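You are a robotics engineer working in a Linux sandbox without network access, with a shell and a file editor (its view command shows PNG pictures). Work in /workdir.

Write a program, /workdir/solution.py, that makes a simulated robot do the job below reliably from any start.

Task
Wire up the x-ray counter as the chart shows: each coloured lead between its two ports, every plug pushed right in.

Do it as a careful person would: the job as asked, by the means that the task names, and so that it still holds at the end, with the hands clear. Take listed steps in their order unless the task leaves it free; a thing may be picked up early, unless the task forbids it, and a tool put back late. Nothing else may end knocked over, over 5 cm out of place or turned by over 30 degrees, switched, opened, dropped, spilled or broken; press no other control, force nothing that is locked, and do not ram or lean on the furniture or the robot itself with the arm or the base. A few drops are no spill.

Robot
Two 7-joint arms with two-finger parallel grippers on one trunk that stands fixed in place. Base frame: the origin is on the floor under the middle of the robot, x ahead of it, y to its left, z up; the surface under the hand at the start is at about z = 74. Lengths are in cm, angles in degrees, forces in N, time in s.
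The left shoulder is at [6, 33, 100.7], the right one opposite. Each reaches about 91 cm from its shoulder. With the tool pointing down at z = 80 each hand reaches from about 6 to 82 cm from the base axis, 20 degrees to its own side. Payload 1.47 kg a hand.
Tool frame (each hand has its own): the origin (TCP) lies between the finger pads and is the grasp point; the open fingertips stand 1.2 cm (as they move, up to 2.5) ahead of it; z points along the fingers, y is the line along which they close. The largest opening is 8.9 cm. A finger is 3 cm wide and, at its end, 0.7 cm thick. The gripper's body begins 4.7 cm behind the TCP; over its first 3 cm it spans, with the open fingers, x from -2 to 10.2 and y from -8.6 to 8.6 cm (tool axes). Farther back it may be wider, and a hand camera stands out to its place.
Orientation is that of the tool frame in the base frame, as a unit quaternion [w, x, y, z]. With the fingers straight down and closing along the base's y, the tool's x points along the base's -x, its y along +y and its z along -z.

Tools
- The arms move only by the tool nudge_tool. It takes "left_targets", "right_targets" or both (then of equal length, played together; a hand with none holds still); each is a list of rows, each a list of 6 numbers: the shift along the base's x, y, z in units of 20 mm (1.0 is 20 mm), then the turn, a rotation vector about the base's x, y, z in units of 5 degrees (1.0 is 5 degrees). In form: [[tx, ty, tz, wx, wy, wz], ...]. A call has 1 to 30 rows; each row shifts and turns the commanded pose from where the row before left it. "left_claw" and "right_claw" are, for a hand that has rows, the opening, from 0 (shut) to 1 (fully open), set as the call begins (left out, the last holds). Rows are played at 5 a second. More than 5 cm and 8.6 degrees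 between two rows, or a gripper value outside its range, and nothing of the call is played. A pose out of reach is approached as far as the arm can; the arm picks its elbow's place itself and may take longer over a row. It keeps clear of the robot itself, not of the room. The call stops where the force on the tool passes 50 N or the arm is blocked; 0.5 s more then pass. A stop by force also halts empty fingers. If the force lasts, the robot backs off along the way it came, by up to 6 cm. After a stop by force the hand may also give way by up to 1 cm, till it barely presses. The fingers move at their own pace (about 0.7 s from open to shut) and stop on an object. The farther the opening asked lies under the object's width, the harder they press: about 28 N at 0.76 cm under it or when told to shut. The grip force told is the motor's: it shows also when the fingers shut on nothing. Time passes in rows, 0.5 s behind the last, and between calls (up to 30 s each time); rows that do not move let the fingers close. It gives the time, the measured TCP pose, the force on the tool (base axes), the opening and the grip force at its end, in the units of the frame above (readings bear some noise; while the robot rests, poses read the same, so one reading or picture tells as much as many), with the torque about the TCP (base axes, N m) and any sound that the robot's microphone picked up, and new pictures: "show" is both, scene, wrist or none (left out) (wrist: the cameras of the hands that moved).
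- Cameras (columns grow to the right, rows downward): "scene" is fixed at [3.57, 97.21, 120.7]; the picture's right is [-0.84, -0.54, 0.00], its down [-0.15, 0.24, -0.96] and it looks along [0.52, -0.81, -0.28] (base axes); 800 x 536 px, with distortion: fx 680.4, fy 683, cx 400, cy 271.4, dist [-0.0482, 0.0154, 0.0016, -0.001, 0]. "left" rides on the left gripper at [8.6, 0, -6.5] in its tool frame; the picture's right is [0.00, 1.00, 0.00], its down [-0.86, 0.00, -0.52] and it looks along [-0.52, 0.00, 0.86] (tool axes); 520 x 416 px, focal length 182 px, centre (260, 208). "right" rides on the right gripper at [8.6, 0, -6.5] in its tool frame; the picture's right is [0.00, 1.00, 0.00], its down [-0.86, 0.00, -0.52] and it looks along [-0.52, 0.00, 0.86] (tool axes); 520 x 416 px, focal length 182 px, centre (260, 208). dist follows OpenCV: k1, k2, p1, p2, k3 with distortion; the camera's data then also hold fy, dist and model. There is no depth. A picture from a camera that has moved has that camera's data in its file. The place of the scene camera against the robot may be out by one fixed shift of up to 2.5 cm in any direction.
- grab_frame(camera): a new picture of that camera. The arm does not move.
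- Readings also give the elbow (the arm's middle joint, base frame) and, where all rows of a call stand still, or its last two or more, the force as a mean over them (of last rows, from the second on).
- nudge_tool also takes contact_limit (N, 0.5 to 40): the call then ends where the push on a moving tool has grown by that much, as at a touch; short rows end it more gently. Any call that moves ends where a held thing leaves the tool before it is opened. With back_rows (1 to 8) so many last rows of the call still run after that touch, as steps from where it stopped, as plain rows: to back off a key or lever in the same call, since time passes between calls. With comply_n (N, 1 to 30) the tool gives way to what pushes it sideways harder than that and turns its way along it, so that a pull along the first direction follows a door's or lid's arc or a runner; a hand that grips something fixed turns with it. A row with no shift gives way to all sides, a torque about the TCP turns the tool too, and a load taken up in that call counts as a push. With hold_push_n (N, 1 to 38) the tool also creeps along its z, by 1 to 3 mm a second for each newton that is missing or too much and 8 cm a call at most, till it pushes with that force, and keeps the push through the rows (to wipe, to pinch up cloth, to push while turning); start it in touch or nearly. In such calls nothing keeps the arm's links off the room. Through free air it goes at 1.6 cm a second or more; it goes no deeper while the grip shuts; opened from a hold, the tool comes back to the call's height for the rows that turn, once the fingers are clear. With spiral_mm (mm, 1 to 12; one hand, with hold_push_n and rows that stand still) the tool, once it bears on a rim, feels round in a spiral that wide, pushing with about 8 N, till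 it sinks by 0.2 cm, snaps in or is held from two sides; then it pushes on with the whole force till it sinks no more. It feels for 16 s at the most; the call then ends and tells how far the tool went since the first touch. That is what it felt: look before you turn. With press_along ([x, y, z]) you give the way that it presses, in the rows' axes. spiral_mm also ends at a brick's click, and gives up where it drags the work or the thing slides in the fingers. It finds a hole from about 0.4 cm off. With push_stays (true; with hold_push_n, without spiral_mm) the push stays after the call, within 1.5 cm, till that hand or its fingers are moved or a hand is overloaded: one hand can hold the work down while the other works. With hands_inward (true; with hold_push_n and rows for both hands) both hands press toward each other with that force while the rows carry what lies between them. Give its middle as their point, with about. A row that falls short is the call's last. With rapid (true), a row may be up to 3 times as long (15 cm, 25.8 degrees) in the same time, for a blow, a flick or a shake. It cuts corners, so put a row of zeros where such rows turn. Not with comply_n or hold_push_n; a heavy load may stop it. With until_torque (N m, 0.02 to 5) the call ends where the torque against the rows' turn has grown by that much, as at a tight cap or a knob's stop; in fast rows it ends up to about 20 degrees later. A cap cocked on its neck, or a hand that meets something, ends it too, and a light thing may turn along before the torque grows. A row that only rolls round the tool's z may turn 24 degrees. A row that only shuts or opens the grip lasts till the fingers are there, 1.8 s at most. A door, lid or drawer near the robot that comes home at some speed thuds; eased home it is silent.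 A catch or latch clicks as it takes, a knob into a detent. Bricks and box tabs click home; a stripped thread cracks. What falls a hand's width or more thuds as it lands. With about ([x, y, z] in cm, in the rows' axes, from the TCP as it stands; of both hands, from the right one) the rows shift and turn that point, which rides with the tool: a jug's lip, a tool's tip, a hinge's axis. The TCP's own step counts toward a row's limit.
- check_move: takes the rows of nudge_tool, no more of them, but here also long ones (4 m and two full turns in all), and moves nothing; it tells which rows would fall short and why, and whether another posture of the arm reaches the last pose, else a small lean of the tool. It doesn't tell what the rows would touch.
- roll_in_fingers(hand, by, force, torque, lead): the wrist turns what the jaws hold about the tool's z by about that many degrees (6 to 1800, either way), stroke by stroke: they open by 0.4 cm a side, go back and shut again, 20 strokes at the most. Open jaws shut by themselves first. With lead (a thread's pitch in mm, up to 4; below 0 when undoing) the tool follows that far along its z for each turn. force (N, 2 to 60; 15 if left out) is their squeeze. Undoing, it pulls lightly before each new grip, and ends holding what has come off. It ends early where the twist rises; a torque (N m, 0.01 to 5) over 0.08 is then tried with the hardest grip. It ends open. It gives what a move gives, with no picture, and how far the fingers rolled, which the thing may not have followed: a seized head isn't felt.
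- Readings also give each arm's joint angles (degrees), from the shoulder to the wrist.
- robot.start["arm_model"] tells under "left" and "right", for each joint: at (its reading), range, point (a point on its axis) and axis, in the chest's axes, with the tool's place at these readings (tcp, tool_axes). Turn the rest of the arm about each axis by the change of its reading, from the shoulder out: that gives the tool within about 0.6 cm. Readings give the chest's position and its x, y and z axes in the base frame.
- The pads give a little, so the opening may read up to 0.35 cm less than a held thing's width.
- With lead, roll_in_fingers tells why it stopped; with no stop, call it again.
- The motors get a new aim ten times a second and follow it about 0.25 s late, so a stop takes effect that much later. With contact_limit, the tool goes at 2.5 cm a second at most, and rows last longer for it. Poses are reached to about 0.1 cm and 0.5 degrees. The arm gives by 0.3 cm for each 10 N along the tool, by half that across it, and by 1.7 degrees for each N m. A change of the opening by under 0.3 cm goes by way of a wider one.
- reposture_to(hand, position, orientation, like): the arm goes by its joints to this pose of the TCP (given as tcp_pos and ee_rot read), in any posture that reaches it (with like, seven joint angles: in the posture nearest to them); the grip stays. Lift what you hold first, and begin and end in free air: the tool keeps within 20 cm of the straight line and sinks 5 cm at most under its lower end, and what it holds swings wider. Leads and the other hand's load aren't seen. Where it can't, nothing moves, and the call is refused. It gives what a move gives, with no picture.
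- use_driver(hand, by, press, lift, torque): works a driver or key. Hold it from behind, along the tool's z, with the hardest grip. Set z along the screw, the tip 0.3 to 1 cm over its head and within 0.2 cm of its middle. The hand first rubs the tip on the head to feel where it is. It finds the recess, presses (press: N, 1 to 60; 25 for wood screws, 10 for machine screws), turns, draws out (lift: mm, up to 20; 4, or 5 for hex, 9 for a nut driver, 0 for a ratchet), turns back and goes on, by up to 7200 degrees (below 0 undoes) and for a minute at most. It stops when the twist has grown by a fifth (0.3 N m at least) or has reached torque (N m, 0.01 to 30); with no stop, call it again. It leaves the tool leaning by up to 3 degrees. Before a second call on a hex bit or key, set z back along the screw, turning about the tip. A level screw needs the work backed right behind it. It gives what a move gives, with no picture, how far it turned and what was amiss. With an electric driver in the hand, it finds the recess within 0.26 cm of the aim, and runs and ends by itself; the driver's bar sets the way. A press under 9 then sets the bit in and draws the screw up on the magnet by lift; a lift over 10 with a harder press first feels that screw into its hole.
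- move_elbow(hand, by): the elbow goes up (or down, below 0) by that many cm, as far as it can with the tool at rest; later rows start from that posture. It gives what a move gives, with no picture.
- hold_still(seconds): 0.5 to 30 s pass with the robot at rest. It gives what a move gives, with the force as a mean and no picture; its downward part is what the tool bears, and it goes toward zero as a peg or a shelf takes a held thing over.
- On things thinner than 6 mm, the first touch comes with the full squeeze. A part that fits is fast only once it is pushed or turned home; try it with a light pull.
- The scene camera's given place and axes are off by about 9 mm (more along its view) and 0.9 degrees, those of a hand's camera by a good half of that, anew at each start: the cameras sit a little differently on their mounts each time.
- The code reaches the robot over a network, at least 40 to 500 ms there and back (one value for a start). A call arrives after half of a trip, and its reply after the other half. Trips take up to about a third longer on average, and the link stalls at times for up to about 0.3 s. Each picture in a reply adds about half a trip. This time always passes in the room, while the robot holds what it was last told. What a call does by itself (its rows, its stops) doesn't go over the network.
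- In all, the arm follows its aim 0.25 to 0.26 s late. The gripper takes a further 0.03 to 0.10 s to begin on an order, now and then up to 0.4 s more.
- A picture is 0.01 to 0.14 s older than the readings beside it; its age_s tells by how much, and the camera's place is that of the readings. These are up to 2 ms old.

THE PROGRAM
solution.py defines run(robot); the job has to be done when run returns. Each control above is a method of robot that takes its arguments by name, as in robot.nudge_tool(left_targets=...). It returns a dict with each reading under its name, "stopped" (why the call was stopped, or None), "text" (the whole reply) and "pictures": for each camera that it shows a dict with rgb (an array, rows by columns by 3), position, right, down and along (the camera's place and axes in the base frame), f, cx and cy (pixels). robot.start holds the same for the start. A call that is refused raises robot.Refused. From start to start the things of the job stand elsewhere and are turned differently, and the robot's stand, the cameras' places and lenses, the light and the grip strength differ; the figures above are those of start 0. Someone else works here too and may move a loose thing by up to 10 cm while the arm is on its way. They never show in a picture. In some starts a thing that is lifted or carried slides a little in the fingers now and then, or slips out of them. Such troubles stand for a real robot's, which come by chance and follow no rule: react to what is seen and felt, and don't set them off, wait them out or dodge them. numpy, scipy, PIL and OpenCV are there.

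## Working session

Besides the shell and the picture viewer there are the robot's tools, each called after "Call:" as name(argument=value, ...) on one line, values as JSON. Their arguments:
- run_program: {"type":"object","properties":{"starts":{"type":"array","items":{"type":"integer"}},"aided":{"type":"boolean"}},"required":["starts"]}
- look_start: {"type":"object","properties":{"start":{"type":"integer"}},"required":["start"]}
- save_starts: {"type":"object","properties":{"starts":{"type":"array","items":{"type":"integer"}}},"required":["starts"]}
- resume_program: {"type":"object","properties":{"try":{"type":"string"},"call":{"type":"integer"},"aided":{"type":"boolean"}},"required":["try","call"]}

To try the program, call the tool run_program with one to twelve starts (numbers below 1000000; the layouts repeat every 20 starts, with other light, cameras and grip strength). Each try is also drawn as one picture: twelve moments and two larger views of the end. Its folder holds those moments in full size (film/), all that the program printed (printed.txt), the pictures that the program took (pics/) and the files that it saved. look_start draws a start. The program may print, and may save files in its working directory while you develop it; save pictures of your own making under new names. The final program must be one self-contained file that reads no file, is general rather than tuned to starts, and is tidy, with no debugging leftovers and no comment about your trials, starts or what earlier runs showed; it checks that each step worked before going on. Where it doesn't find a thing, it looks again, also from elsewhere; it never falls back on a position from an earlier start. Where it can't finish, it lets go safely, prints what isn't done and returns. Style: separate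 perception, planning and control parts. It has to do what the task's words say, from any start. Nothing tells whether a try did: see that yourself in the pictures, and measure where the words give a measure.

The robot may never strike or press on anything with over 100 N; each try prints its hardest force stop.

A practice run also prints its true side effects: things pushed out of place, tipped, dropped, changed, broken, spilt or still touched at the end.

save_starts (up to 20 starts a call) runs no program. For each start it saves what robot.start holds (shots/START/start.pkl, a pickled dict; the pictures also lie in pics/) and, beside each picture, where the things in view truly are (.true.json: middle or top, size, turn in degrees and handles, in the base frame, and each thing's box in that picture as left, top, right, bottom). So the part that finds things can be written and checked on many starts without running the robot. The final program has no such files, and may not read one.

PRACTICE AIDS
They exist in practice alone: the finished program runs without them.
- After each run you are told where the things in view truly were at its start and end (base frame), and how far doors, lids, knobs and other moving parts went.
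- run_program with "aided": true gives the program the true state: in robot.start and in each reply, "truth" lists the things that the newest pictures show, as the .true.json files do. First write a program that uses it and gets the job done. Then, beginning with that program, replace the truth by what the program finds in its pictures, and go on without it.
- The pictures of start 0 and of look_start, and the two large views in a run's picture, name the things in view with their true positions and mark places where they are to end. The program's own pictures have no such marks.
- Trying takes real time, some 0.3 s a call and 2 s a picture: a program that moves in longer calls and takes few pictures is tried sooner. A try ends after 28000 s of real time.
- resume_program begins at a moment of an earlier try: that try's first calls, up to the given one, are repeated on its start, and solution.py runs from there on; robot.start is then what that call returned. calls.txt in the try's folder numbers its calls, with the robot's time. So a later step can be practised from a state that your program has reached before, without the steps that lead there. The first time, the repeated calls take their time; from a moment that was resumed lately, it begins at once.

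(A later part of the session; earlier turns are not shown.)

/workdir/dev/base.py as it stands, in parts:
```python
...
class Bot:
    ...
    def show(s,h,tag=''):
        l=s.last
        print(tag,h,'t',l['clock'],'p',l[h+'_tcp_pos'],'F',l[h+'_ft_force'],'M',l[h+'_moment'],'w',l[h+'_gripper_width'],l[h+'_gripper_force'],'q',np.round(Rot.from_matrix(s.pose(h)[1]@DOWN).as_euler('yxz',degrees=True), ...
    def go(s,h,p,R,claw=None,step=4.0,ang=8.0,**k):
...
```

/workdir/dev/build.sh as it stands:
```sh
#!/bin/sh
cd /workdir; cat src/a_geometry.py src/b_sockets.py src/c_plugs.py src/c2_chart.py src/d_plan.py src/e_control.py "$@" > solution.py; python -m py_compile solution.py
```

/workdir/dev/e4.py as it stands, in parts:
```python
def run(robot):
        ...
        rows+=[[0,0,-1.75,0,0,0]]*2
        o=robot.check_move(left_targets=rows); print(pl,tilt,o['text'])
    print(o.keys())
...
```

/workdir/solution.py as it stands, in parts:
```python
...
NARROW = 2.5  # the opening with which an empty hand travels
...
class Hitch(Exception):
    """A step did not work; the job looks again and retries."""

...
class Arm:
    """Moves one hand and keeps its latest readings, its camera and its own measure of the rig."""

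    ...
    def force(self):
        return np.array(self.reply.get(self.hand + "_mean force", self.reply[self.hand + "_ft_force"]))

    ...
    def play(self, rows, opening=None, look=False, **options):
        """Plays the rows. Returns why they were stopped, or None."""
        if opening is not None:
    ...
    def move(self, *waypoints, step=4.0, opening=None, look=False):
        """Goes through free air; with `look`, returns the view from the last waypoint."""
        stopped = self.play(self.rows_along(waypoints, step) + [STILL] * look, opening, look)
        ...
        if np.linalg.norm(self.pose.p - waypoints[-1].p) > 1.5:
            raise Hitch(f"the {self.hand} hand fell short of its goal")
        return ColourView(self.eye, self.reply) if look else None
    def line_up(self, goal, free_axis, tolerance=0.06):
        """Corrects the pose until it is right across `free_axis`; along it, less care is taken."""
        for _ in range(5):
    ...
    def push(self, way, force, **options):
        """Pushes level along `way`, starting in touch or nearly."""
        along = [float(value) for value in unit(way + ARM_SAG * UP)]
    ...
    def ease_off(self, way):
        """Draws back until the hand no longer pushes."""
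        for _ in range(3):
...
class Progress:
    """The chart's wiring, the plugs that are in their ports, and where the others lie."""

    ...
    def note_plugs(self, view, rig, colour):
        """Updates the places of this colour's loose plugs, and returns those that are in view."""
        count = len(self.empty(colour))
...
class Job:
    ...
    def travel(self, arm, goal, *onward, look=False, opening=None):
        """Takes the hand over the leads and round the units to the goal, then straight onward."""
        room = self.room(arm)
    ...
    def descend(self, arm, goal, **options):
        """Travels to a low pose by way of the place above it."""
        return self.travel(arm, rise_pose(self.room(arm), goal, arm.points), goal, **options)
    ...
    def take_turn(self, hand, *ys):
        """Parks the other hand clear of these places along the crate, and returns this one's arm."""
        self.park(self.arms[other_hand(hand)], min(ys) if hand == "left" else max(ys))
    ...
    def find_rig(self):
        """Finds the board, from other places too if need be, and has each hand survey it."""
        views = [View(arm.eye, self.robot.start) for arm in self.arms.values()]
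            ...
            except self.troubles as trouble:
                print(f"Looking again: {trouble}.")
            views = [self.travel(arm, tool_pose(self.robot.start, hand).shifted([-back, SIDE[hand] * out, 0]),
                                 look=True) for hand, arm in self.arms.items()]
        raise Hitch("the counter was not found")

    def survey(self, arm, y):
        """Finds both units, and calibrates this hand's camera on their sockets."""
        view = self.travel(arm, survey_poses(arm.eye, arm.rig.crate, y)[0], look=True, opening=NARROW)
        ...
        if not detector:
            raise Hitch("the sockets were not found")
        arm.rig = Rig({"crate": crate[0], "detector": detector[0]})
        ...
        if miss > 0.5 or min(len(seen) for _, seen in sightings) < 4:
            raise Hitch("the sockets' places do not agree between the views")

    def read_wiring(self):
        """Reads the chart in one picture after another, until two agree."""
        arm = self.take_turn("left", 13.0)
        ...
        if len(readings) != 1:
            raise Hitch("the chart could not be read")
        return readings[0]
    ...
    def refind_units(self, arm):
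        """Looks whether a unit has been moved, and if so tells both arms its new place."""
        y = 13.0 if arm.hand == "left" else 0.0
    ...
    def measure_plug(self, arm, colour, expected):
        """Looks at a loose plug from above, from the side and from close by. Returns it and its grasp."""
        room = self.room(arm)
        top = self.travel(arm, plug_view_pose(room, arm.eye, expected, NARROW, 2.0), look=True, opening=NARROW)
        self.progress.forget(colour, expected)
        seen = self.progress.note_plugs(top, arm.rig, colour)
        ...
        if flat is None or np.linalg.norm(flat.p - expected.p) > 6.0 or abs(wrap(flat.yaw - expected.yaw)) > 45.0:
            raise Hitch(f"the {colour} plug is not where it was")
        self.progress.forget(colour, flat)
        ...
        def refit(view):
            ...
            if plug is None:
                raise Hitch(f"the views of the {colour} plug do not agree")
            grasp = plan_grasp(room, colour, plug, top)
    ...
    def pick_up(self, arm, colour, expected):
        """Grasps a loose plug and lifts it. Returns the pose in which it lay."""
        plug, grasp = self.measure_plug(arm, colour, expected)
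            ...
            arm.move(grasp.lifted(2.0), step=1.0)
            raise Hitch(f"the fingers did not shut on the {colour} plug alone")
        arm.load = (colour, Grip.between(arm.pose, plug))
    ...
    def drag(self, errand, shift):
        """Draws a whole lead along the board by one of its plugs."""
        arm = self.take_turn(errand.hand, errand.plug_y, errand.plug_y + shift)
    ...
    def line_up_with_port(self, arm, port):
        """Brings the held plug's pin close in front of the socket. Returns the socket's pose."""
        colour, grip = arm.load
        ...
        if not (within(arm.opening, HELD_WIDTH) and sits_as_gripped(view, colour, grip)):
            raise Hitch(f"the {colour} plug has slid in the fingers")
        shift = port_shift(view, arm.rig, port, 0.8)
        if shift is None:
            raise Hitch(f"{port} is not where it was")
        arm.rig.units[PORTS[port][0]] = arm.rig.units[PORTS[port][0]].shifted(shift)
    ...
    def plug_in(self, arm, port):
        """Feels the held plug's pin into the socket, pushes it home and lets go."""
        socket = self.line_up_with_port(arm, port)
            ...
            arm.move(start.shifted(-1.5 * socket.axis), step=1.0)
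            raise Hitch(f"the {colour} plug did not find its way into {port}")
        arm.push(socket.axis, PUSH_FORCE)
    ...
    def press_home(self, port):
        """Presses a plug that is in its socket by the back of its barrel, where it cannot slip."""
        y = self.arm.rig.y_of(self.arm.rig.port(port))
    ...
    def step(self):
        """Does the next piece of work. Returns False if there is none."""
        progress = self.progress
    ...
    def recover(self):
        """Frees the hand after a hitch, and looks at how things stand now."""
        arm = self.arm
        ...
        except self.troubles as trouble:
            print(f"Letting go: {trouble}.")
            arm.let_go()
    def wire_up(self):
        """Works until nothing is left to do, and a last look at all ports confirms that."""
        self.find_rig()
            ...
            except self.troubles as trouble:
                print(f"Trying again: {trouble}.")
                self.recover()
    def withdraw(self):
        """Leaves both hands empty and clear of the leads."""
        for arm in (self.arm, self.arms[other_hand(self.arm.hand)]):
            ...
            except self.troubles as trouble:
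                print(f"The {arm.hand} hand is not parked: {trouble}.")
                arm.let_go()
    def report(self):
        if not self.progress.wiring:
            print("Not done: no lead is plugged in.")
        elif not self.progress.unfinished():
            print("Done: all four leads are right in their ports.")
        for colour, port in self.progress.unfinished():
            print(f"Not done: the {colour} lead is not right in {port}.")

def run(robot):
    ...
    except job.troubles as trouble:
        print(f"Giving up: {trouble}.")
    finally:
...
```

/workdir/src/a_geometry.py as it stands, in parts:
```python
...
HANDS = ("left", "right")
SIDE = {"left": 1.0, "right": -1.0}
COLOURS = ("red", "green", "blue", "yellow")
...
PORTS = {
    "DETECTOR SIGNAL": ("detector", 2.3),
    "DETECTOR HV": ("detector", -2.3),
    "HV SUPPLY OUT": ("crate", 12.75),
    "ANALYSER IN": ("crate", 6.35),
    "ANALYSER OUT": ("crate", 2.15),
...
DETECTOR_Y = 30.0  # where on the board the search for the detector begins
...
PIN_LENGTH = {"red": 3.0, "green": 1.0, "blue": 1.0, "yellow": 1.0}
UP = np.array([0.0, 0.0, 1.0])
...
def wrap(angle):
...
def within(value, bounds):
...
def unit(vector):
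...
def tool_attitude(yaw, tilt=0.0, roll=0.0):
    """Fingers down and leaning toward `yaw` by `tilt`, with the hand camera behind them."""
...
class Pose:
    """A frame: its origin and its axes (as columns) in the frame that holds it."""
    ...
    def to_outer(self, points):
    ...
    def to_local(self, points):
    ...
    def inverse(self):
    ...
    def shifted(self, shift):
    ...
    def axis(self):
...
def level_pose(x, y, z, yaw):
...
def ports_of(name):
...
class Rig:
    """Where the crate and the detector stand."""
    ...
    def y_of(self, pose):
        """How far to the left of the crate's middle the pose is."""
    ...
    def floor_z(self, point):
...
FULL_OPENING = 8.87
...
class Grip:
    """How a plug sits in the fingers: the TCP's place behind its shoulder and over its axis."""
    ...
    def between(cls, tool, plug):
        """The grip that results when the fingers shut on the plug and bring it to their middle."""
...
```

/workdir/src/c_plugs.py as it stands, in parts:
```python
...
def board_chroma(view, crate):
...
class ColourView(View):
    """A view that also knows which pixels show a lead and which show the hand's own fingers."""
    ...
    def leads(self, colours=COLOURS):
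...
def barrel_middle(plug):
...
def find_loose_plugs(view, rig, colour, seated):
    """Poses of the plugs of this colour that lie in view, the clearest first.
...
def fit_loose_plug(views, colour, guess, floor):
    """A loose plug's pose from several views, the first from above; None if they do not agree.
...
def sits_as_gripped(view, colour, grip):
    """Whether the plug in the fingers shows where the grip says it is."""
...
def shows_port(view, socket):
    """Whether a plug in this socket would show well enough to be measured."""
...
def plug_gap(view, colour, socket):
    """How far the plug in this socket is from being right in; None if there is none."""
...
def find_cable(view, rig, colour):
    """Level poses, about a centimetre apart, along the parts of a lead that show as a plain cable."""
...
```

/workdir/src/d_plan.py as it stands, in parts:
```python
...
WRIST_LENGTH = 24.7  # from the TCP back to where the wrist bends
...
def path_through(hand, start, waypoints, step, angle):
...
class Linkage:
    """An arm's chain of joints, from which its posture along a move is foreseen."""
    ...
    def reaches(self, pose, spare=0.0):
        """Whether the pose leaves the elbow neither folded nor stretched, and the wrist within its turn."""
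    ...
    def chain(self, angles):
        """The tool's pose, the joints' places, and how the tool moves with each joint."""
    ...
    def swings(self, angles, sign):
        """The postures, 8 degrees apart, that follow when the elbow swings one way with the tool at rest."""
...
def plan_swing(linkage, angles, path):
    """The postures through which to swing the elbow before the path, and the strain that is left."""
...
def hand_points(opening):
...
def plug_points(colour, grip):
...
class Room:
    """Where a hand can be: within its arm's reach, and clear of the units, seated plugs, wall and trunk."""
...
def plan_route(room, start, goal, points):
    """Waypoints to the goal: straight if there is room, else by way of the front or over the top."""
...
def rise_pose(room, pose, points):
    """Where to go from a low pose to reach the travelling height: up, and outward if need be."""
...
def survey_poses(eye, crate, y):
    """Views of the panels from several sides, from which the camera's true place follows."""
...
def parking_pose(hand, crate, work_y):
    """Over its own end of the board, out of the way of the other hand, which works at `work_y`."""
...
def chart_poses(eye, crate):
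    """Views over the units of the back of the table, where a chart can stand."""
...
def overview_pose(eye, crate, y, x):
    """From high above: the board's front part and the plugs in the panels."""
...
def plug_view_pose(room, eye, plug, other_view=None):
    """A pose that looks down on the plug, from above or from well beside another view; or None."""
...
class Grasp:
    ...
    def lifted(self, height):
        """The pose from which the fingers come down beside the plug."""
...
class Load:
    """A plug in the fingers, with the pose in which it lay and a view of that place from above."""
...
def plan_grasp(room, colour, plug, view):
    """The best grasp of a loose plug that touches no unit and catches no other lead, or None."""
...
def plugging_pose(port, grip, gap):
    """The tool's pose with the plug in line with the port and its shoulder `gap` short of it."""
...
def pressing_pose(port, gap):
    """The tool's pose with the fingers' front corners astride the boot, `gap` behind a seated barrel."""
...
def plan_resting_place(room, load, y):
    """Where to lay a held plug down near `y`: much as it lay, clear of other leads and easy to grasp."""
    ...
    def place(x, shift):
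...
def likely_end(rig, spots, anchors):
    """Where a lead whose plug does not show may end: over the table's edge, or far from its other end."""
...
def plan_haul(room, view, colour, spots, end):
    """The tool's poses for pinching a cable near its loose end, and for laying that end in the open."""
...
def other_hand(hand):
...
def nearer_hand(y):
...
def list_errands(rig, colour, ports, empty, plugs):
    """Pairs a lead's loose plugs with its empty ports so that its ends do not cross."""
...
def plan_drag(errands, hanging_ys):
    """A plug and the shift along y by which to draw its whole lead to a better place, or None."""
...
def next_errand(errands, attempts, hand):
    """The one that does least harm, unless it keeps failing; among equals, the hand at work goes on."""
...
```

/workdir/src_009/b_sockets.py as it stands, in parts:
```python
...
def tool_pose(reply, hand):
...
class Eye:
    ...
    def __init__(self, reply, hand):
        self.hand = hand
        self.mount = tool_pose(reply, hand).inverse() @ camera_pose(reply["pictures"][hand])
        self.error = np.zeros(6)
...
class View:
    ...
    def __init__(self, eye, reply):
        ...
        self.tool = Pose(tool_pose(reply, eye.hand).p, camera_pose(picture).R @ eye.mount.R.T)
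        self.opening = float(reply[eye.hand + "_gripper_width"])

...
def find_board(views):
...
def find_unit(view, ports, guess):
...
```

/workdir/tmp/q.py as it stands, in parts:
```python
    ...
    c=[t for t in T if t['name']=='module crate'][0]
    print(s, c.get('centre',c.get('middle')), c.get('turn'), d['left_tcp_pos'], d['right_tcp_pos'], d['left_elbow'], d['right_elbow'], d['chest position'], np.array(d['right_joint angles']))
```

```bash
cd /workdir && cat > src/e_control.py <<'E'


# ----------------------------------------------------------------------------------------------
# Control: one arm
# ----------------------------------------------------------------------------------------------

STILL = [0.0] * 6
ASTRIDE = 0.85  # the opening that clears a plug's boot, but not its barrel
PLUG_HELD, CABLE_HELD = (1.05, 1.56), (0.05, 0.8)  # what the opening reads
ARM_STIFFNESS = 20.0  # N per cm, toward the panel
ARM_SAG = 0.25  # cm that the hand would sink for each cm of push toward the panel
MOST_STRAIN = 1.5


class Hitch(Exception):
    """A step did not work; the job looks again and retries."""


def row_between(a, b):
    spin = Rotation.from_matrix(b.R @ a.R.T).as_rotvec(degrees=True)
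    return [float(value) for value in (*(b.p - a.p) / 2.0, *spin / 5.0)]


class Arm:
    """Moves one hand and keeps its latest readings, its camera and its own measure of the rig."""

    def __init__(self, robot, hand):
        self.robot, self.hand = robot, hand
        self.reply = robot.start
        self.eye, self.linkage = Eye(robot.start, hand), Linkage(robot.start, hand)
        self.rig = None
        self.load = None
        self.sounds = Counter()
        self.knocks = 0

    @property
    def pose(self):
        return tool_pose(self.reply, self.hand)

    @property
    def opening(self):
        return float(self.reply[self.hand + "_gripper_width"])

    @property
    def force(self):
        return np.array(self.reply.get(self.hand + "_mean force", self.reply[self.hand + "_ft_force"]))

    @property
    def points(self):
        points = hand_points(round(self.opening * 4) / 4)
        return np.vstack([points, plug_points(self.load.colour, self.load.grip)]) if self.load else points

    def play(self, rows, opening=None, look=False, **options):
        """Plays the rows. Returns why they were stopped, or None."""
        if opening is not None:
            options[self.hand + "_claw"] = float(np.clip(opening / FULL_OPENING, 0.0, 1.0))
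        for first in range(0, len(rows), 30):
            show = "wrist" if look and first + 30 >= len(rows) else "none"
            self.reply = self.robot.nudge_tool(**{self.hand + "_targets": rows[first:first + 30]},
                                               show=show, **options)
            heard = " ".join(line for line in self.reply["text"].splitlines() if line.startswith("heard"))
            self.sounds.update(sound for sound in ("snap", "pop") if sound in heard)
            if self.reply["stopped"]:
                break
        return self.reply["stopped"]

    def rows_along(self, waypoints, step):
        rows, last = [], self.pose
        for waypoint in waypoints:
            if np.abs(row_between(last, waypoint)).max() > 0.005:
                for pose in between(self.hand, last, waypoint, step, np.clip(2.4 * step, 3.0, 8.0)):
                    rows.append(row_between(last, pose))
                    last = pose
                rows.append(STILL)
        return rows + [STILL]

    def suit_posture(self, *waypoints):
        """Swings the elbow, with the hand at rest in free air, if the way ahead would strain the arm."""
        angles = np.array(self.reply[self.hand + "_joint angles"], float)
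        postures, strain = plan_swing(self.linkage, angles, path_through(self.hand, self.pose, waypoints, 4.0, 10.0))
        if strain > max(MOST_STRAIN, self.linkage.strain(angles)):
            raise Hitch(f"the {self.hand} arm cannot go that way")
        position, orientation = self.reply[self.hand + "_tcp_pos"], self.reply[self.hand + "_ee_rot"]
        for posture in postures:
            self.reply = self.robot.reposture_to(hand=self.hand, position=position, orientation=orientation,
                                                 like=posture.tolist())
            if self.reply["stopped"]:
                self.knocks += 1
                raise Hitch(f"the {self.hand} elbow was stopped")

    def move(self, *waypoints, step=4.0, opening=None, look=False):
        """Goes through free air; with `look`, returns the view from the last waypoint."""
        start = self.pose
        stopped = self.play(self.rows_along(waypoints, step) + [STILL] * look, opening, look)
        if stopped and ("blocked" in stopped or "limit" in stopped):
            self.knocks += 1
            self.back_off([start, *path_through(self.hand, start, waypoints, 2.0, 5.0)])
        if stopped:
            raise Hitch(f"the {self.hand} hand was {stopped.split(';')[0]}")
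        if np.linalg.norm(self.pose.p - waypoints[-1].p) > 1.5:
            raise Hitch(f"the {self.hand} hand fell short of its goal")
        return ColourView(self.eye, self.reply) if look else None

    def back_off(self, path):
        """Goes a few steps back along the path on which the arm has met something."""
        reached = int(np.argmin([np.linalg.norm(row_between(self.pose, pose)) for pose in path]))
        self.play(self.rows_along([path[max(0, reached - 4)]], 1.5))

    def line_up(self, goal, free_axis, tolerance=0.06):
        """Corrects the pose until it is right across `free_axis`; along it, less care is taken."""
        for _ in range(5):
            error = goal.p - self.pose.p
            along = error @ free_axis
            turned = 5.0 * np.linalg.norm(row_between(self.pose, goal)[3:])
            if np.linalg.norm(error - along * free_axis) < tolerance and abs(along) < 0.3 and turned < 1.0:
                break
            self.move(goal, step=1.5)
            tolerance += 0.015

    def feel_to(self, *waypoints, limit=4.0, step=0.3):
        """Goes slowly to the last waypoint or to the first touch."""
        self.play(self.rows_along(waypoints, step), contact_limit=limit)

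    def push(self, way, force):
        """Pushes level along `way`, starting in touch or nearly."""
        self.play([STILL] * 12, hold_push_n=force, press_along=unit(way + ARM_SAG * UP).tolist())

    def ease_off(self, way):
        """Draws back until the hand no longer pushes."""
        for _ in range(3):
            push = -self.force @ way
            if push < 4.0:
                break
            back = self.pose.shifted(-(way + ARM_SAG * UP) * push / ARM_STIFFNESS / 2)
            self.play([row_between(self.pose, back)] * 2 + [STILL] * 3)

    def set_opening(self, opening):
        self.play([STILL] * 2, opening)

    def let_go(self, opening=NARROW):
        self.load = None
        self.set_opening(opening)


# ----------------------------------------------------------------------------------------------
# Control: what is known of the leads
# ----------------------------------------------------------------------------------------------

RIGHT_IN = 0.3  # a plug that shows farther out of its socket than this is pressed again


class Progress:
    """The chart's wiring, the plugs that are in their ports, and where the others lie."""

    def __init__(self):
        self.wiring = {}  # colour: its two ports, the left one first
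        self.gaps = {}  # port with a plug in it: how far that plug last showed from right in
        self.fast = set()  # ports whose plugs are known to be right in
        self.loose = {colour: [] for colour in COLOURS}
        self.awkward = set()  # colours with a plug that cannot be grasped as it lies
        self.attempts = Counter()

    def filled(self, colour):
        return [port for port in self.wiring[colour] if port in self.gaps]

    def empty(self, colour):
        return [port for port in self.wiring[colour] if port not in self.gaps]

    def unfinished(self):
        return [(colour, port) for colour, ports in self.wiring.items() for port in ports if port not in self.fast]

    def lost(self):
        return [colour for colour in COLOURS if len(self.loose[colour]) < len(self.empty(colour))]

    def forget(self, colour, plug):
        self.loose[colour] = [other for other in self.loose[colour] if other is not plug]

    def note_ports(self, view, rig):
        for colour, ports in self.wiring.items():
            for port in (port for port in ports if shows_port(view, rig.port(port))):
                gap = plug_gap(view, colour, rig.port(port))
                if gap is None or gap > RIGHT_IN:
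                    self.fast.discard(port)
                if gap is None:
                    self.gaps.pop(port, None)
                else:
                    self.gaps[port] = gap

    def note_plugs(self, view, rig, colour):
        """Updates the places of this colour's loose plugs, and returns those that are in view."""
        count = len(self.empty(colour))
        seen = find_loose_plugs(view, rig, colour, self.filled(colour))[:count] if count else []
        for plug in seen:
            nearest = min(self.loose[colour], key=lambda other: np.linalg.norm(other.p - plug.p), default=None)
            if nearest is not None and np.linalg.norm(nearest.p - plug.p) < 15.0:
                self.forget(colour, nearest)
        self.loose[colour] = (seen + self.loose[colour])[:count]
        return seen

    def errands(self, rig):
        return [errand for colour, ports in self.wiring.items()
                for errand in list_errands(rig, colour, ports, self.empty(colour), self.loose[colour])]


# ----------------------------------------------------------------------------------------------
# Control: the job
# ----------------------------------------------------------------------------------------------

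MOST_STEPS, MOST_ATTEMPTS, MOST_DRAGS, MOST_SEARCHES, MOST_KNOCKS = 70, 12, 6, 5, 4
PUSH_FORCE, PRESS_FORCE = 20.0, 22.0


class Job:
    def __init__(self, robot):
        self.robot = robot
        self.troubles = (Hitch, robot.Refused)
        self.arms = {hand: Arm(robot, hand) for hand in HANDS}
        self.arm = self.arms["left"]  # the one at work
        self.progress = Progress()
        self.drags = self.searches = 0

    # Moving about

    def room(self, arm):
        return Room(arm.rig, self.progress.gaps, arm.linkage)

    def travel(self, arm, goal, *onward, look=False, opening=None):
        """Takes the hand over the leads and round the units to the goal, then straight onward."""
        room = self.room(arm)
        if arm.pose.p[2] < arm.rig.board_z + TRAVEL_HEIGHT - 0.5:
            arm.move(rise_pose(room, arm.pose, arm.points), step=2.0)
        route = plan_route(room, arm.pose, goal, arm.points) + list(onward)
        arm.suit_posture(*route)
        return arm.move(*route, step=2.5 if arm.load else 4.0, look=look, opening=opening)

    def descend(self, arm, goal, **options):
        """Travels to a low pose by way of the place above it."""
        return self.travel(arm, rise_pose(self.room(arm), goal, arm.points), goal, **options)

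    def park(self, arm, work_y):
        goal = parking_pose(arm.hand, arm.rig.crate, work_y)
        if np.linalg.norm(goal.p - arm.pose.p) > 3.0:
            self.travel(arm, goal, opening=NARROW)

    def take_turn(self, hand, *ys):
        """Parks the other hand clear of these places along the crate, and returns this one's arm."""
        self.park(self.arms[other_hand(hand)], min(ys) if hand == "left" else max(ys))
        self.arm = self.arms[hand]
        return self.arm

    # Looking

    def find_rig(self):
        """Finds the board, from other places too if need be, and has each hand survey it."""
        views = [View(arm.eye, self.robot.start) for arm in self.arms.values()]
        for shift in ([-6.0, 5.0, 0.0], [6.0, 8.0, 3.0], [0.0, 0.0, 0.0]):
            crate = find_board(views)
            for arm in self.arms.values():
                arm.rig = Rig({"crate": crate, "detector": crate @ level_pose(0, DETECTOR_Y, 0, 0)})
            try:
                self.survey(self.take_turn("right", 0.0), 0.0)
                self.survey(self.take_turn("left", 13.0), 13.0)
                return
            except self.troubles as trouble:
                print(f"Looking again: {trouble}.")
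            views = [self.travel(arm, tool_pose(self.robot.start, hand).shifted(shift), look=True)
                     for hand, arm in self.arms.items()]
        raise Hitch("the counter was not found")

    def survey(self, arm, y):
        """Finds both units, and calibrates this hand's camera on their sockets."""
        view = self.travel(arm, survey_poses(arm.eye, arm.rig.crate, y)[0], look=True, opening=NARROW)
        crate = find_unit(view, ports_of("crate"), arm.rig.crate)
        detector = crate and find_unit(view, ports_of("detector"), crate[0] @ level_pose(0, DETECTOR_Y, 0, 0))
        if not detector:
            raise Hitch("the sockets were not found")
        arm.rig = Rig({"crate": crate[0], "detector": detector[0]})
        arm.eye.neutral = board_chroma(view, arm.rig.crate)
        sightings = [(view, {**crate[1], **detector[1]})]
        for pose in survey_poses(arm.eye, arm.rig.crate, y)[1:]:
            view = self.travel(arm, pose, look=True)
            sightings.append((view, track_ports(view, arm.rig, PORTS, 1.2)))
            arm.rig, miss = calibrate(arm.eye, arm.rig, sightings)
        if miss > 0.5 or min(len(seen) for _, seen in sightings) < 4:
            raise Hitch("the sockets' places do not agree between the views")

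    def read_wiring(self):
        """Reads the chart in one picture after another, until two agree."""
        arm = self.take_turn("left", 13.0)
        views = (self.travel(arm, pose, look=True).rgb for pose in chart_poses(arm.eye, arm.rig.crate)
                 if arm.linkage.reaches(pose))
        readings = []
        for rgb in itertools.chain([self.robot.start["pictures"]["scene"]["rgb"]], views):
            reading = read_chart(rgb)
            if reading in readings:
                return reading
            if reading:
                readings.append(reading)
        if len(readings) != 1:
            raise Hitch("the chart could not be read")
        return readings[0]

    def look_over(self, arm, y, x=-12.0):
        """Looks down on the board and notes the plugs, both in the ports and loose. Returns the view."""
        y = float(np.clip(y, -20.0, 42.0))
        self.take_turn(arm.hand, y)
        view = self.travel(arm, overview_pose(arm.eye, arm.rig.crate, y, x), look=True)
        self.progress.note_ports(view, arm.rig)
        for colour in COLOURS:
            self.progress.note_plugs(view, arm.rig, colour)
        return view

    def search(self):
        """Looks from one place after another for missing plugs; hauls in a lead whose end does not show."""
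        views = []
        for y, x in ((20.0, -12.0), (-2.0, -12.0), (-20.0, -15.0), (-4.0, -20.0), (20.0, -20.0), (42.0, -15.0)):
            views.append(self.look_over(self.arms[nearer_hand(y)], y, x))
            if not self.progress.lost():
                return
        self.searches += 1
        rig, lost = self.arm.rig, self.progress.lost()
        colour = lost[self.searches % len(lost)]
        spots = [spot for view in views for spot in find_cable(view, rig, colour)]
        if not spots:
            raise Hitch(f"the {colour} lead was not found")
        anchors = [pose.p for pose in [*map(rig.port, self.progress.filled(colour)), *self.progress.loose[colour]]]
        self.haul(colour, likely_end(rig, spots, anchors))

    def refind_units(self, arm):
        """Looks whether a unit has been moved, and if so tells both arms its new place."""
        y = 13.0 if arm.hand == "left" else 0.0
        self.take_turn(arm.hand, y)
        view = self.travel(arm, survey_poses(arm.eye, arm.rig.crate, y)[0], look=True)
        for name, known in list(arm.rig.units.items()):
            empty = [port for port in ports_of(name) if port not in self.progress.gaps]
            found = known
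            if len(empty) > 1:
                found = (find_unit(view, empty, known) or [known])[0]
            elif empty and (shift := port_shift(view, arm.rig, empty[0], 1.5)) is not None:
                found = known.shifted(shift)
            if np.linalg.norm(found.p - known.p) > 0.5:
                for each in self.arms.values():
                    each.rig.units[name] = each.rig.units[name] @ known.inverse() @ found

    # Handling a lead

    def need(self, plan, colour, purpose):
        """Passes a plan on; where there is none, the lead has to be laid differently first."""
        if plan is None:
            self.progress.awkward.add(colour)
            raise Hitch(f"there is no room to {purpose} the {colour} plug")
        return plan

    def measure_plug(self, arm, colour, expected):
        """Looks at a loose plug from above, from the side and from close by.

        Returns its pose, the grasp for it and the view from above.
        """
        room = self.room(arm)
        above = self.need(plug_view_pose(room, arm.eye, expected), colour, "look at")
        top = self.travel(arm, above, look=True, opening=NARROW)
        self.progress.forget(colour, expected)
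        seen = self.progress.note_plugs(top, arm.rig, colour)
        flat = min(seen, key=lambda other: np.linalg.norm(other.p - expected.p), default=None)
        if flat is None or np.linalg.norm(flat.p - expected.p) > 6.0 or abs(wrap(flat.yaw - expected.yaw)) > 45.0:
            raise Hitch(f"the {colour} plug is not where it was")
        self.progress.forget(colour, flat)
        views = [top]

        def refit(view):
            views.append(view)
            plug = fit_loose_plug(views, colour, flat, arm.rig.floor_z(barrel_middle(flat)))
            if plug is None:
                raise Hitch(f"the views of the {colour} plug do not agree")
            return plug, self.need(plan_grasp(room, colour, plug, top), colour, "grasp")

        beside = self.need(plug_view_pose(room, arm.eye, flat, top), colour, "look at")
        _, grasp = refit(self.travel(arm, beside, look=True))
        return *refit(self.descend(arm, grasp.lifted(3.0), look=True, opening=grasp.opening)), top

    def pick_up(self, arm, colour, expected):
        """Grasps a loose plug and lifts it."""
        plug, grasp, view = self.measure_plug(arm, colour, expected)
        arm.move(grasp.lifted(1.3), step=1.5, opening=grasp.opening)
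        arm.line_up(grasp.lifted(1.3), UP, 0.12)
        arm.feel_to(grasp.tool)
        arm.set_opening(0.0)
        if not within(arm.opening, PLUG_HELD):
            arm.set_opening(grasp.opening)
            arm.move(grasp.lifted(2.0), step=1.0)
            raise Hitch(f"the fingers did not shut on the {colour} plug alone")
        arm.load = Load(colour, Grip.between(arm.pose, plug), plug, view)
        arm.move(grasp.lifted(2.0), step=1.0)

    def put_down(self, arm, y):
        """Lays the held plug on a free spot near this y and lets go."""
        goal = plan_resting_place(self.room(arm), arm.load, y) @ arm.load.grip.tool_in_plug
        self.descend(arm, goal.shifted(1.5 * UP))
        arm.feel_to(goal.shifted(-0.2 * UP), limit=3.0)
        arm.let_go(SLIM)

    def put_back(self, arm):
        """Empties the hand: a plug that it still holds goes back to where it lay."""
        if arm.load and arm.opening > CABLE_HELD[0]:
            self.put_down(arm, arm.rig.y_of(arm.load.origin))
        elif arm.load or arm.opening < SLIM - 0.3:
            arm.let_go(SLIM)

    def drag(self, errand, shift):
        """Draws a whole lead along the board by one of its plugs."""
        arm = self.take_turn(errand.hand, errand.plug_y, errand.plug_y + shift)
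        middle = np.mean([arm.rig.y_of(plug) for plug in self.progress.loose[errand.colour]])
        self.pick_up(arm, errand.colour, errand.plug)
        self.progress.loose[errand.colour] = []
        self.put_down(arm, errand.plug_y + shift)
        self.look_over(arm, middle + shift)

    def haul(self, colour, end):
        """Takes a lead by its cable, near this loose end, and lays that end in the open."""
        self.progress.awkward.discard(colour)
        y = self.arm.rig.crate.to_local(end)[1]
        arm = self.arms[nearer_hand(y)]

        def plan(view):
            poses = plan_haul(self.room(arm), view, colour, find_cable(view, arm.rig, colour), end)
            if poses is None:
                raise Hitch(f"there is no room to pinch the {colour} cable")
            return poses

        pinch, _ = plan(self.look_over(arm, y, -14.0))
        pinch, release = plan(self.descend(arm, pinch.shifted(5.0 * UP), look=True, opening=SLIM))
        way = [pinch.shifted(5.0 * UP), release.shifted(5.0 * UP), release]
        self.descend(arm, way[0])
        arm.suit_posture(pinch, *way)
        arm.feel_to(pinch, step=0.5)
        arm.set_opening(0.0)
        if not within(arm.opening, CABLE_HELD):
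            raise Hitch(f"the fingers did not shut on the {colour} cable alone")
        self.progress.loose[colour] = []
        arm.feel_to(*way, limit=5.0, step=0.8)
        arm.let_go(SLIM)
        self.look_over(arm, y)

    # Plugging in

    def line_up_with_port(self, arm, port):
        """Brings the held plug's pin close in front of the socket. Returns the socket's pose."""
        colour, grip = arm.load.colour, arm.load.grip
        view = self.descend(arm, plugging_pose(arm.rig.port(port), grip, PIN_LENGTH[colour] + 2.0), look=True)
        if not (within(arm.opening, PLUG_HELD) and sits_as_gripped(view, colour, grip)):
            raise Hitch(f"the {colour} plug has slid in the fingers")
        shift = port_shift(view, arm.rig, port, 0.8)
        if shift is None:
            raise Hitch(f"{port} is not where it was")
        arm.rig.units[PORTS[port][0]] = arm.rig.units[PORTS[port][0]].shifted(shift)
        socket = arm.rig.port(port)
        arm.line_up(plugging_pose(socket, grip, PIN_LENGTH[colour] + 0.6), socket.axis)
        return socket

    def plug_in(self, arm, port):
        """Feels the held plug's pin into the socket, pushes it home and lets go."""
        socket = self.line_up_with_port(arm, port)
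        colour, home, start = arm.load.colour, plugging_pose(socket, arm.load.grip, 0.0), arm.pose

        def entered():
            gap = (home.p - arm.pose.p) @ socket.axis
            return gap < PIN_LENGTH[colour] - 0.2 and within(arm.opening, PLUG_HELD)

        arm.sounds["snap"] = 0
        arm.feel_to(home, step=0.15)
        if not entered() and within(arm.opening, PLUG_HELD):
            arm.play([STILL] * 5, hold_push_n=10.0, spiral_mm=6.0, press_along=socket.axis.tolist())
        if not entered():
            arm.ease_off(socket.axis)
            arm.move(start.shifted(-1.5 * socket.axis), step=1.0)
            raise Hitch(f"the {colour} plug did not find its way into {port}")
        arm.push(socket.axis, PUSH_FORCE)
        self.leave_port(arm, port, bool(arm.sounds["snap"]))

    def press_home(self, port):
        """Presses a plug that is in its socket by the back of its barrel, where it cannot slip."""
        y = self.arm.rig.y_of(self.arm.rig.port(port))
        arm = self.take_turn(self.arm.hand if within(y, PLUGGING_RANGE[self.arm.hand]) else nearer_hand(y), y)
        socket = arm.rig.port(port)
        home, behind = pressing_pose(socket, 0.0), pressing_pose(socket, max(self.progress.gaps[port], 0.0) + 0.6)
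        self.descend(arm, behind.shifted(2.5 * UP), opening=NARROW)
        arm.feel_to(behind)
        arm.line_up(behind, socket.axis, 0.1)
        arm.set_opening(ASTRIDE)
        arm.sounds["snap"] = 0
        arm.feel_to(home, step=0.15)
        arm.push(socket.axis, PRESS_FORCE)
        self.leave_port(arm, port, bool(arm.sounds["snap"]) or (home.p - arm.pose.p) @ socket.axis < RIGHT_IN)

    def leave_port(self, arm, port, felt_home):
        """Lets go of a plug in its socket, and looks whether it is right in."""
        socket = arm.rig.port(port)
        arm.ease_off(socket.axis)
        arm.let_go()
        self.progress.gaps[port] = 0.0
        if felt_home:
            self.progress.fast.add(port)
        arm.move(arm.pose.shifted(-1.0 * socket.axis + 3.0 * UP), step=1.0)
        self.look_over(arm, 0.5 * arm.rig.y_of(socket) + 4.5 + 4.0 * SIDE[arm.hand])

    def connect(self, errand):
        """Plugs one end in, or, if this hand's hold does not suit that, lays it ready for a new grasp."""
        arm = self.take_turn(errand.hand, errand.plug_y, errand.port_y)
        self.pick_up(arm, errand.colour, errand.plug)
        in_range = within(errand.port_y, PLUGGING_RANGE[arm.hand])
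        if in_range and arm.load.grip.suits_plugging:
            self.plug_in(arm, errand.port)
        else:
            y = errand.plug_y if in_range else float(np.clip(errand.plug_y, -16.0, 27.0))
            self.put_down(arm, y)
            self.look_over(arm, y)

    # The whole job

    def step(self):
        """Does the next piece of work. Returns False if there is none."""
        progress, rig = self.progress, self.arm.rig
        if sum(arm.sounds.pop("pop", 0) for arm in self.arms.values()):
            progress.fast.clear()
        for port in progress.gaps:
            if port not in progress.fast and progress.attempts[port] < MOST_ATTEMPTS:
                progress.attempts[port] += 1
                self.press_home(port)
                return True
        if progress.lost() and self.searches < MOST_SEARCHES:
            self.search()
            return True
        errands = [errand for errand in progress.errands(rig) if progress.attempts[errand.port] < MOST_ATTEMPTS]
        if not errands:
            return False
        drag = plan_drag(errands, [rig.y_of(rig.port(port)) for port in progress.gaps])
        if drag and self.drags < MOST_DRAGS and drag[0].colour not in progress.awkward:
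            self.drags += 1
            self.drag(*drag)
            return True
        errand = next_errand(errands, progress.attempts, self.arm.hand)
        progress.attempts[errand.port] += 1
        if errand.colour in progress.awkward or progress.attempts[errand.port] % 4 == 0:
            self.haul(errand.colour, barrel_middle(errand.plug))
        else:
            self.connect(errand)
        return True

    def recover(self):
        """Frees the hand after a hitch, and looks at how things stand now."""
        arm = self.arm
        try:
            self.put_back(arm)
            y = arm.rig.y_of(arm.pose)
            self.refind_units(arm)
            self.look_over(arm, y)
        except self.troubles as trouble:
            print(f"Letting go: {trouble}.")
            arm.let_go(SLIM)

    def wire_up(self):
        """Works until nothing is left to do, and a last look at all ports confirms that."""
        self.find_rig()
        self.progress.wiring = self.read_wiring()
        checked = False
        for _ in range(MOST_STEPS):
            if sum(arm.knocks for arm in self.arms.values()) >= MOST_KNOCKS:
                raise Hitch("the arms keep meeting something")
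            try:
                if self.step():
                    checked = False
                elif checked:
                    return
                else:
                    for y in (22.0, -2.0):
                        self.look_over(self.arms[nearer_hand(y)], y)
                    checked = True
            except self.troubles as trouble:
                print(f"Trying again: {trouble}.")
                self.recover()

    def withdraw(self):
        """Leaves both hands empty and clear of the leads."""
        for arm in (self.arm, self.arms[other_hand(self.arm.hand)]):
            try:
                if arm.rig is not None:
                    self.put_back(arm)
                    self.park(arm, 9.0)
            except self.troubles as trouble:
                print(f"The {arm.hand} hand is not parked: {trouble}.")
                arm.let_go(SLIM)

    def report(self):
        if not self.progress.wiring:
            print("Not done: no lead is plugged in.")
        elif not self.progress.unfinished():
            print("Done: all four leads are right in their ports.")
        for colour, port in self.progress.unfinished():
            print(f"Not done: the {colour} lead is not right in {port}.")


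def run(robot):
    job = Job(robot)
    try:
        job.wire_up()
    except job.troubles as trouble:
        print(f"Giving up: {trouble}.")
    finally:
        job.withdraw()
        job.report()
E
grep -h "stopped in row" runs/*/log.txt | sed 's/.*stopped in row [0-9]* //' | cut -c1-150 | sort | uniq -c | sort -rn | head; grep -h "stopped in row" runs/*/printed.txt | sed 's/.*stopped in row [0-9]* //' | cut -c1-150 | sort | uniq -c | sort -rn | head; grep -h "out of reach" runs/009*/log.txt | head -3 | cut -c1-400; grep -h "left the tool" runs/009*/log.txt | head -3 | cut -c1-400
```

```text
     92 (right hand): the arm was blocked (hand on the robot's body); the commanded pose is now the measured one"]
     59 (right hand): the arm was blocked (forearm on something outside); the commanded pose is now the measured one']
     33 (right hand): TOUCH']
     32 (right hand): the arm was blocked (hand on the robot's body); the commanded pose is now the measured one
     32 (right hand): the arm was blocked (forearm on something outside); the commanded pose is now the measured one
     29 (left hand): TOUCH']
     25 (right hand): the arm was blocked (upper arm on something outside); the commanded pose is now the measured one']
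     18 (right hand): the arm was blocked; the commanded pose is now the measured one']
     12 (right hand): the arm was blocked (upper arm on something outside); the commanded pose is now the measured one
     12 (left hand): it sank and bears again, or is held from two sides; the commanded pose is now the measured one']
     62 (right hand): the arm was blocked (hand on the robot's body); the commanded pose is now the measured one.
     56 (right hand): the arm was blocked (forearm on something outside); the commanded pose is now the measured one.
     25 (right hand): the arm was blocked (upper arm on something outside); the commanded pose is now the measured one.
     17 (right hand): the arm was blocked; the commanded pose is now the measured one.
      5 (left hand): the force on the tool changed by as much as was asked; the commanded pose now lies on the row's line, as far along as the tool got"]
      4 (left hand): the force on the tool changed by as much as was asked; the commanded pose now lies on the row's line, as far along as the tool got
      4 (left hand): it sank and bears again, or is held from two sides; the commanded pose is now the measured one']
      2 (right hand): the arm was blocked (forearm on something outside); the commanded pose is now the measured one']
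      2 (left hand): the force on the tool passed its limit at 50 N (the readings are from after the stop); the commanded pose is now the measured one']
      1 (right hand): the held thing left the tool; the commanded pose is now the measured one.
  147 t 431.8 l n 6 p[-24.14  46.58  11.35] a[89.7  0.3  0. ] F[ 0.2  0.7 -0.3] w2.54 g0 ey44  PIC 147 ["left hand out of reach, approached as far as the arm can: row 2 (row 2: the arm would meet the robot's body; short by 1.0 cm and 0.0 degrees)"]
  173 t 504.2 l n 6 p[-24.3   46.52  11.35] a[89.8 -0.1 -0.1] F[0.2 0.6 0.1] w2.54 g0 ey43  PIC 173 ["left hand out of reach, approached as far as the arm can: row 2 (row 2: the arm would meet the robot's body; short by 0.9 cm and 0.0 degrees)"]
  177 t 519.0 l n 6 p[-24.13  46.52  11.33] a[89.4  0.1  0.1] F[ 0.6 -0.2  0.3] w2.54 g0 ey44  PIC 177 ["left hand out of reach, approached as far as the arm can: row 2 (row 2: the arm would meet the robot's body; short by 1.0 cm and 0.0 degrees)"]
  237 t 605.0 r n 4 p[ -3.88 -12.71   4.7 ] a[-45.3  24.2  12.3] F[-0.6  0.1 -0.6] w0.00 g23 ey-31   ['stopped in row 3 (right hand): the held thing left the tool; the commanded pose is now the measured one']
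!! pick_up HITCH the right hand was stopped: stopped in row 3 (right hand): the held thing left the tool; the commanded pose is now the measured one
!! connect HITCH the right hand was stopped: stopped in row 3 (right hand): the held thing left the tool; the commanded pose is now the measured one
```

```bash
cd /workdir && cat > dev/x3.py <<'E'


def run(robot):
    job = Job(robot)
    for hand in HANDS:
        arm = job.arms[hand]; S = SIDE[hand]
        if hand == 'left':
            job.arms['right'].suit_posture(job.arms['right'].pose.shifted([0, -2, 0]))
            print('right now', job.arms['right'].reply['right_joint angles'], job.arms['right'].reply['right_elbow'], job.arms['right'].reply['clock'], job.arms['right'].reply['text'][-300:])
        base = Pose(np.array([36.0, S * 28, 92.0]), tool_attitude(S * 90.0))
        arm.suit_posture(base); arm.move(base, opening=2.5)
        q = np.array(arm.reply[hand + '_joint angles']); print(hand, q, arm.reply[hand + '_elbow'], arm.reply['clock'])
        sw = list(arm.linkage.swings(q, 1.0))[:8]
        p0, o0 = arm.reply[hand + '_tcp_pos'], arm.reply[hand + '_ee_rot']
        for like in sw[3::4] + [q]:
            r = robot.reposture_to(hand=hand, position=p0, orientation=o0, like=like.tolist()); arm.reply = r
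            print(' like', np.round(like, 1), 'got', r[hand + '_joint angles'], r[hand + '_elbow'], np.round(arm.linkage.chain(like)[1][3], 1), r[hand + '_tcp_pos'], r['clock'], r['stopped'], [l for l in r['text'].split('\n') if not l.startswith(('left', 'right', 'chest', 'clock'))])
        for z, tilt, yaw in ((77.8, 16, 90), (86, 0, 90), (91, 0, 90), (85.3, 16, 90), (77.2, 0, 90), (77.8, 16, 45), (86, 0, 45), (77.8, 16, 140)):
            out = []
            for y in (0, 12, 24, 30, 36, 42, 50):
                a = Pose(np.array([36.0, S * y, z]), tool_attitude(S * yaw, tilt))
                rows = [row_between(arm.pose, a)] + [[-0.5, 0, 0, 0, 0, 0]] * 26
                r = robot.check_move(**{hand + '_targets': rows})
                import re
                m = re.search(r'row (\d+)', r['text'])
                k = int(m.group(1)) if m and 'every row is in reach' not in r['text'] else 28
                x = 36 - (k - 2)
                w = Pose(np.array([x, S * y, z]), a.R).to_outer([0, 0, -WRIST_LENGTH]) - arm.linkage.points[0]
                why = re.search(r'row \d+: ([^;)]*)', r['text'])
                out.append(f"y{y} x{x} d{np.linalg.norm(w):.1f} h{np.hypot(*w[:2]):.1f} {why.group(1)[-14:] if why else ''}")
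            print(hand, z, tilt, yaw, ' | '.join(out))
        print(r['text'])
        park = Pose(np.array([36.0, S * 32, 100.0]), tool_attitude(S * 40.0))
        arm.suit_posture(park); arm.move(park)
E
dev/build.sh dev/x3.py
```

```text
(no output)
```

Call:
run_program(starts=[3])

```text
start 3: the program ran to its end; ended at 44 s after 123 calls; force stops 0; side effects: none; picture: runs/010_start3/film.png
truly, at the start (base frame, cm): red lead middle [39.7, 9.0, 75.1]; red plug middle [39.7, 30.3, 75.5], turned 0.0 degrees; red plug middle [39.7, -12.3, 75.5], turned 0.0 degrees; green lead middle [32.3, 2.0, 75.1]; green plug middle [32.3, 31.8, 75.5], turned 1.0 degrees; green plug middle [32.3, -27.8, 75.5], turned 0.0 degrees; blue lead middle [43.4, -4.0, 75.1]; blue plug middle [43.4, 14.3, 75.5], turned 0.0 degrees; blue plug middle [43.4, -22.3, 75.5], turned 0.0 degrees; yellow lead middle [36.0, -1.0, 75.1]; yellow plug middle [36.0, 17.3, 75.5], turned 180.0 degrees; yellow plug middle [36.0, -19.3, 75.5], turned 0.0 degrees; module crate middle [55.9, -7.0, 82.8], turned -90.0 degrees; counter board middle [46.5, 2.0, 75.4], turned -90.0 degrees; point detector middle [56.5, 23.0, 80.1], turned -90.0 degrees
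truly, at the end (base frame, cm): red lead middle [39.7, 9.0, 75.1]; red plug middle [39.7, 30.3, 75.5], turned 0.0 degrees; red plug middle [39.7, -12.3, 75.5], turned 0.0 degrees; green lead middle [32.3, 2.0, 75.1]; green plug middle [32.3, 31.8, 75.5], turned 1.0 degrees; green plug middle [32.3, -27.8, 75.5], turned 0.0 degrees; blue lead middle [43.4, -4.0, 75.1]; blue plug middle [43.4, 14.3, 75.5], turned 0.0 degrees; blue plug middle [43.4, -22.3, 75.5], turned 0.0 degrees; yellow lead middle [36.0, -1.0, 75.1]; yellow plug middle [36.0, 17.3, 75.5], turned 180.0 degrees; yellow plug middle [36.0, -19.3, 75.5], turned 0.0 degrees; point detector middle [56.5, 23.0, 80.1], turned -90.0 degrees; module crate middle [55.9, -7.0, 82.8], turned -90.0 degrees; counter board middle [46.5, 2.0, 75.4], turned -90.0 degrees; wiring chart middle [78.2, 34.5, 87.3], turned -92.0 degrees
-16.8 -32.8  24.8 152.5  15.3  59.  -93.8] [-4.8, -27.43, 127.84] 27.6
 like [  3.3 -30.    5.8 152.9   3.4  57.3 -83.7] got [4.3, -30.1, 4.8, 153.0, 2.7, 57.3, -83.2] [-4.52, -33.18, 128.84] [ -4.2 -33.1 128.7] [35.93, -28.12, 91.84] 29.0 None []
 like [-16.8 -32.8  24.8 152.5  15.3  59.  -93.8] got [-18.5, -33.3, 26.3, 152.5, 16.3, 59.3, -94.7] [-4.78, -26.87, 127.75] [ -4.7 -27.5 127.9] [35.93, -28.1, 91.84] 30.3 None []
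right 77.8 16 90 y0 x10 d40.0 h40.0  | y12 x10 d28.1 h28.1  | y24 x10 d16.3 h16.3  | y30 x21 d17.9 h17.9 t the shoulder | y36 x23 d17.4 h17.4 t the shoulder | y42 x24 d18.2 h18.1 t the shoulder | y50 x22 d19.0 h19.0 e robot's body
right 86 0 90 y0 x10 d34.7 h33.2  | y12 x10 d23.6 h21.4  | y24 x14 d15.7 h12.0 t the shoulder | y30 x19 d16.7 h13.3 e robot's body | y36 x19 d16.7 h13.3 e robot's body | y42 x14 d15.7 h12.0 t the shoulder | y50 x10 d20.1 h17.5 
right 91 0 90 y0 x10 d36.5 h33.2  | y12 x10 d26.1 h21.4  | y24 x14 d19.2 h12.0 e robot's body | y30 x18 d19.4 h12.4 e robot's body | y36 x19 d20.1 h13.3 e robot's body | y42 x15 d19.7 h12.7 e robot's body | y50 x10 d23.0 h17.5 
right 85.3 16 90 y0 x10 d40.9 h40.0  | y12 x10 d29.3 h28.1  | y24 x11 d18.6 h16.6 e robot's body | y30 x17 d16.9 h14.7 e robot's body | y36 x19 d15.9 h13.5 e robot's body | y42 x19 d15.6 h13.2 t the shoulder | y50 x16 d16.5 h14.3 t the shoulder
right 77.2 0 90 y0 x10 d33.3 h33.2  | y12 x10 d21.4 h21.4  | y24 x22 d18.4 h18.4 t the shoulder | y30 x24 d18.3 h18.2 t the shoulder | y36 x24 d18.3 h18.2 t the shoulder | y42 x21 d17.5 h17.5 t the shoulder | y50 x11 d17.8 h17.7 e robot's body
right 77.8 16 45 y0 x10 d37.8 h37.8  | y12 x10 d25.8 h25.8  | y24 x23 d18.4 h18.4 e robot's body | y30 x27 d18.0 h18.0 t the shoulder | y36 x29 d18.3 h18.3 t the shoulder | y42 x29 d18.7 h18.7 e robot's body | y50 x23 d17.3 h17.2 e robot's body
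right 86 0 45 y0 x10 d34.7 h33.2  | y12 x10 d23.6 h21.4  | y24 x16 d16.8 h13.5 e robot's body | y30 x18 d15.9 h12.4 e robot's body | y36 x22 d19.1 h16.3 e robot's body | y42 x21 d20.1 h17.5 e robot's body | y50 x10 d20.1 h17.5 
right 77.8 16 140 y0 x10 d38.5 h38.5  | y12 x10 d27.0 h27.0  | y24 x11 d16.9 h16.8 t the shoulder | y30 x17 d17.8 h17.8 e robot's body | y36 x18 d17.3 h17.3 t the shoulder | y42 x18 d17.8 h17.8 t the shoulder | y50 x14 d18.3 h18.3 e robot's body
right hand would fall short: row 24, 25, 26, 27 (row 24: the arm would meet the robot's body; short by 1.0 cm and 0.0 degrees; another posture of the arm reaches the last pose)
```

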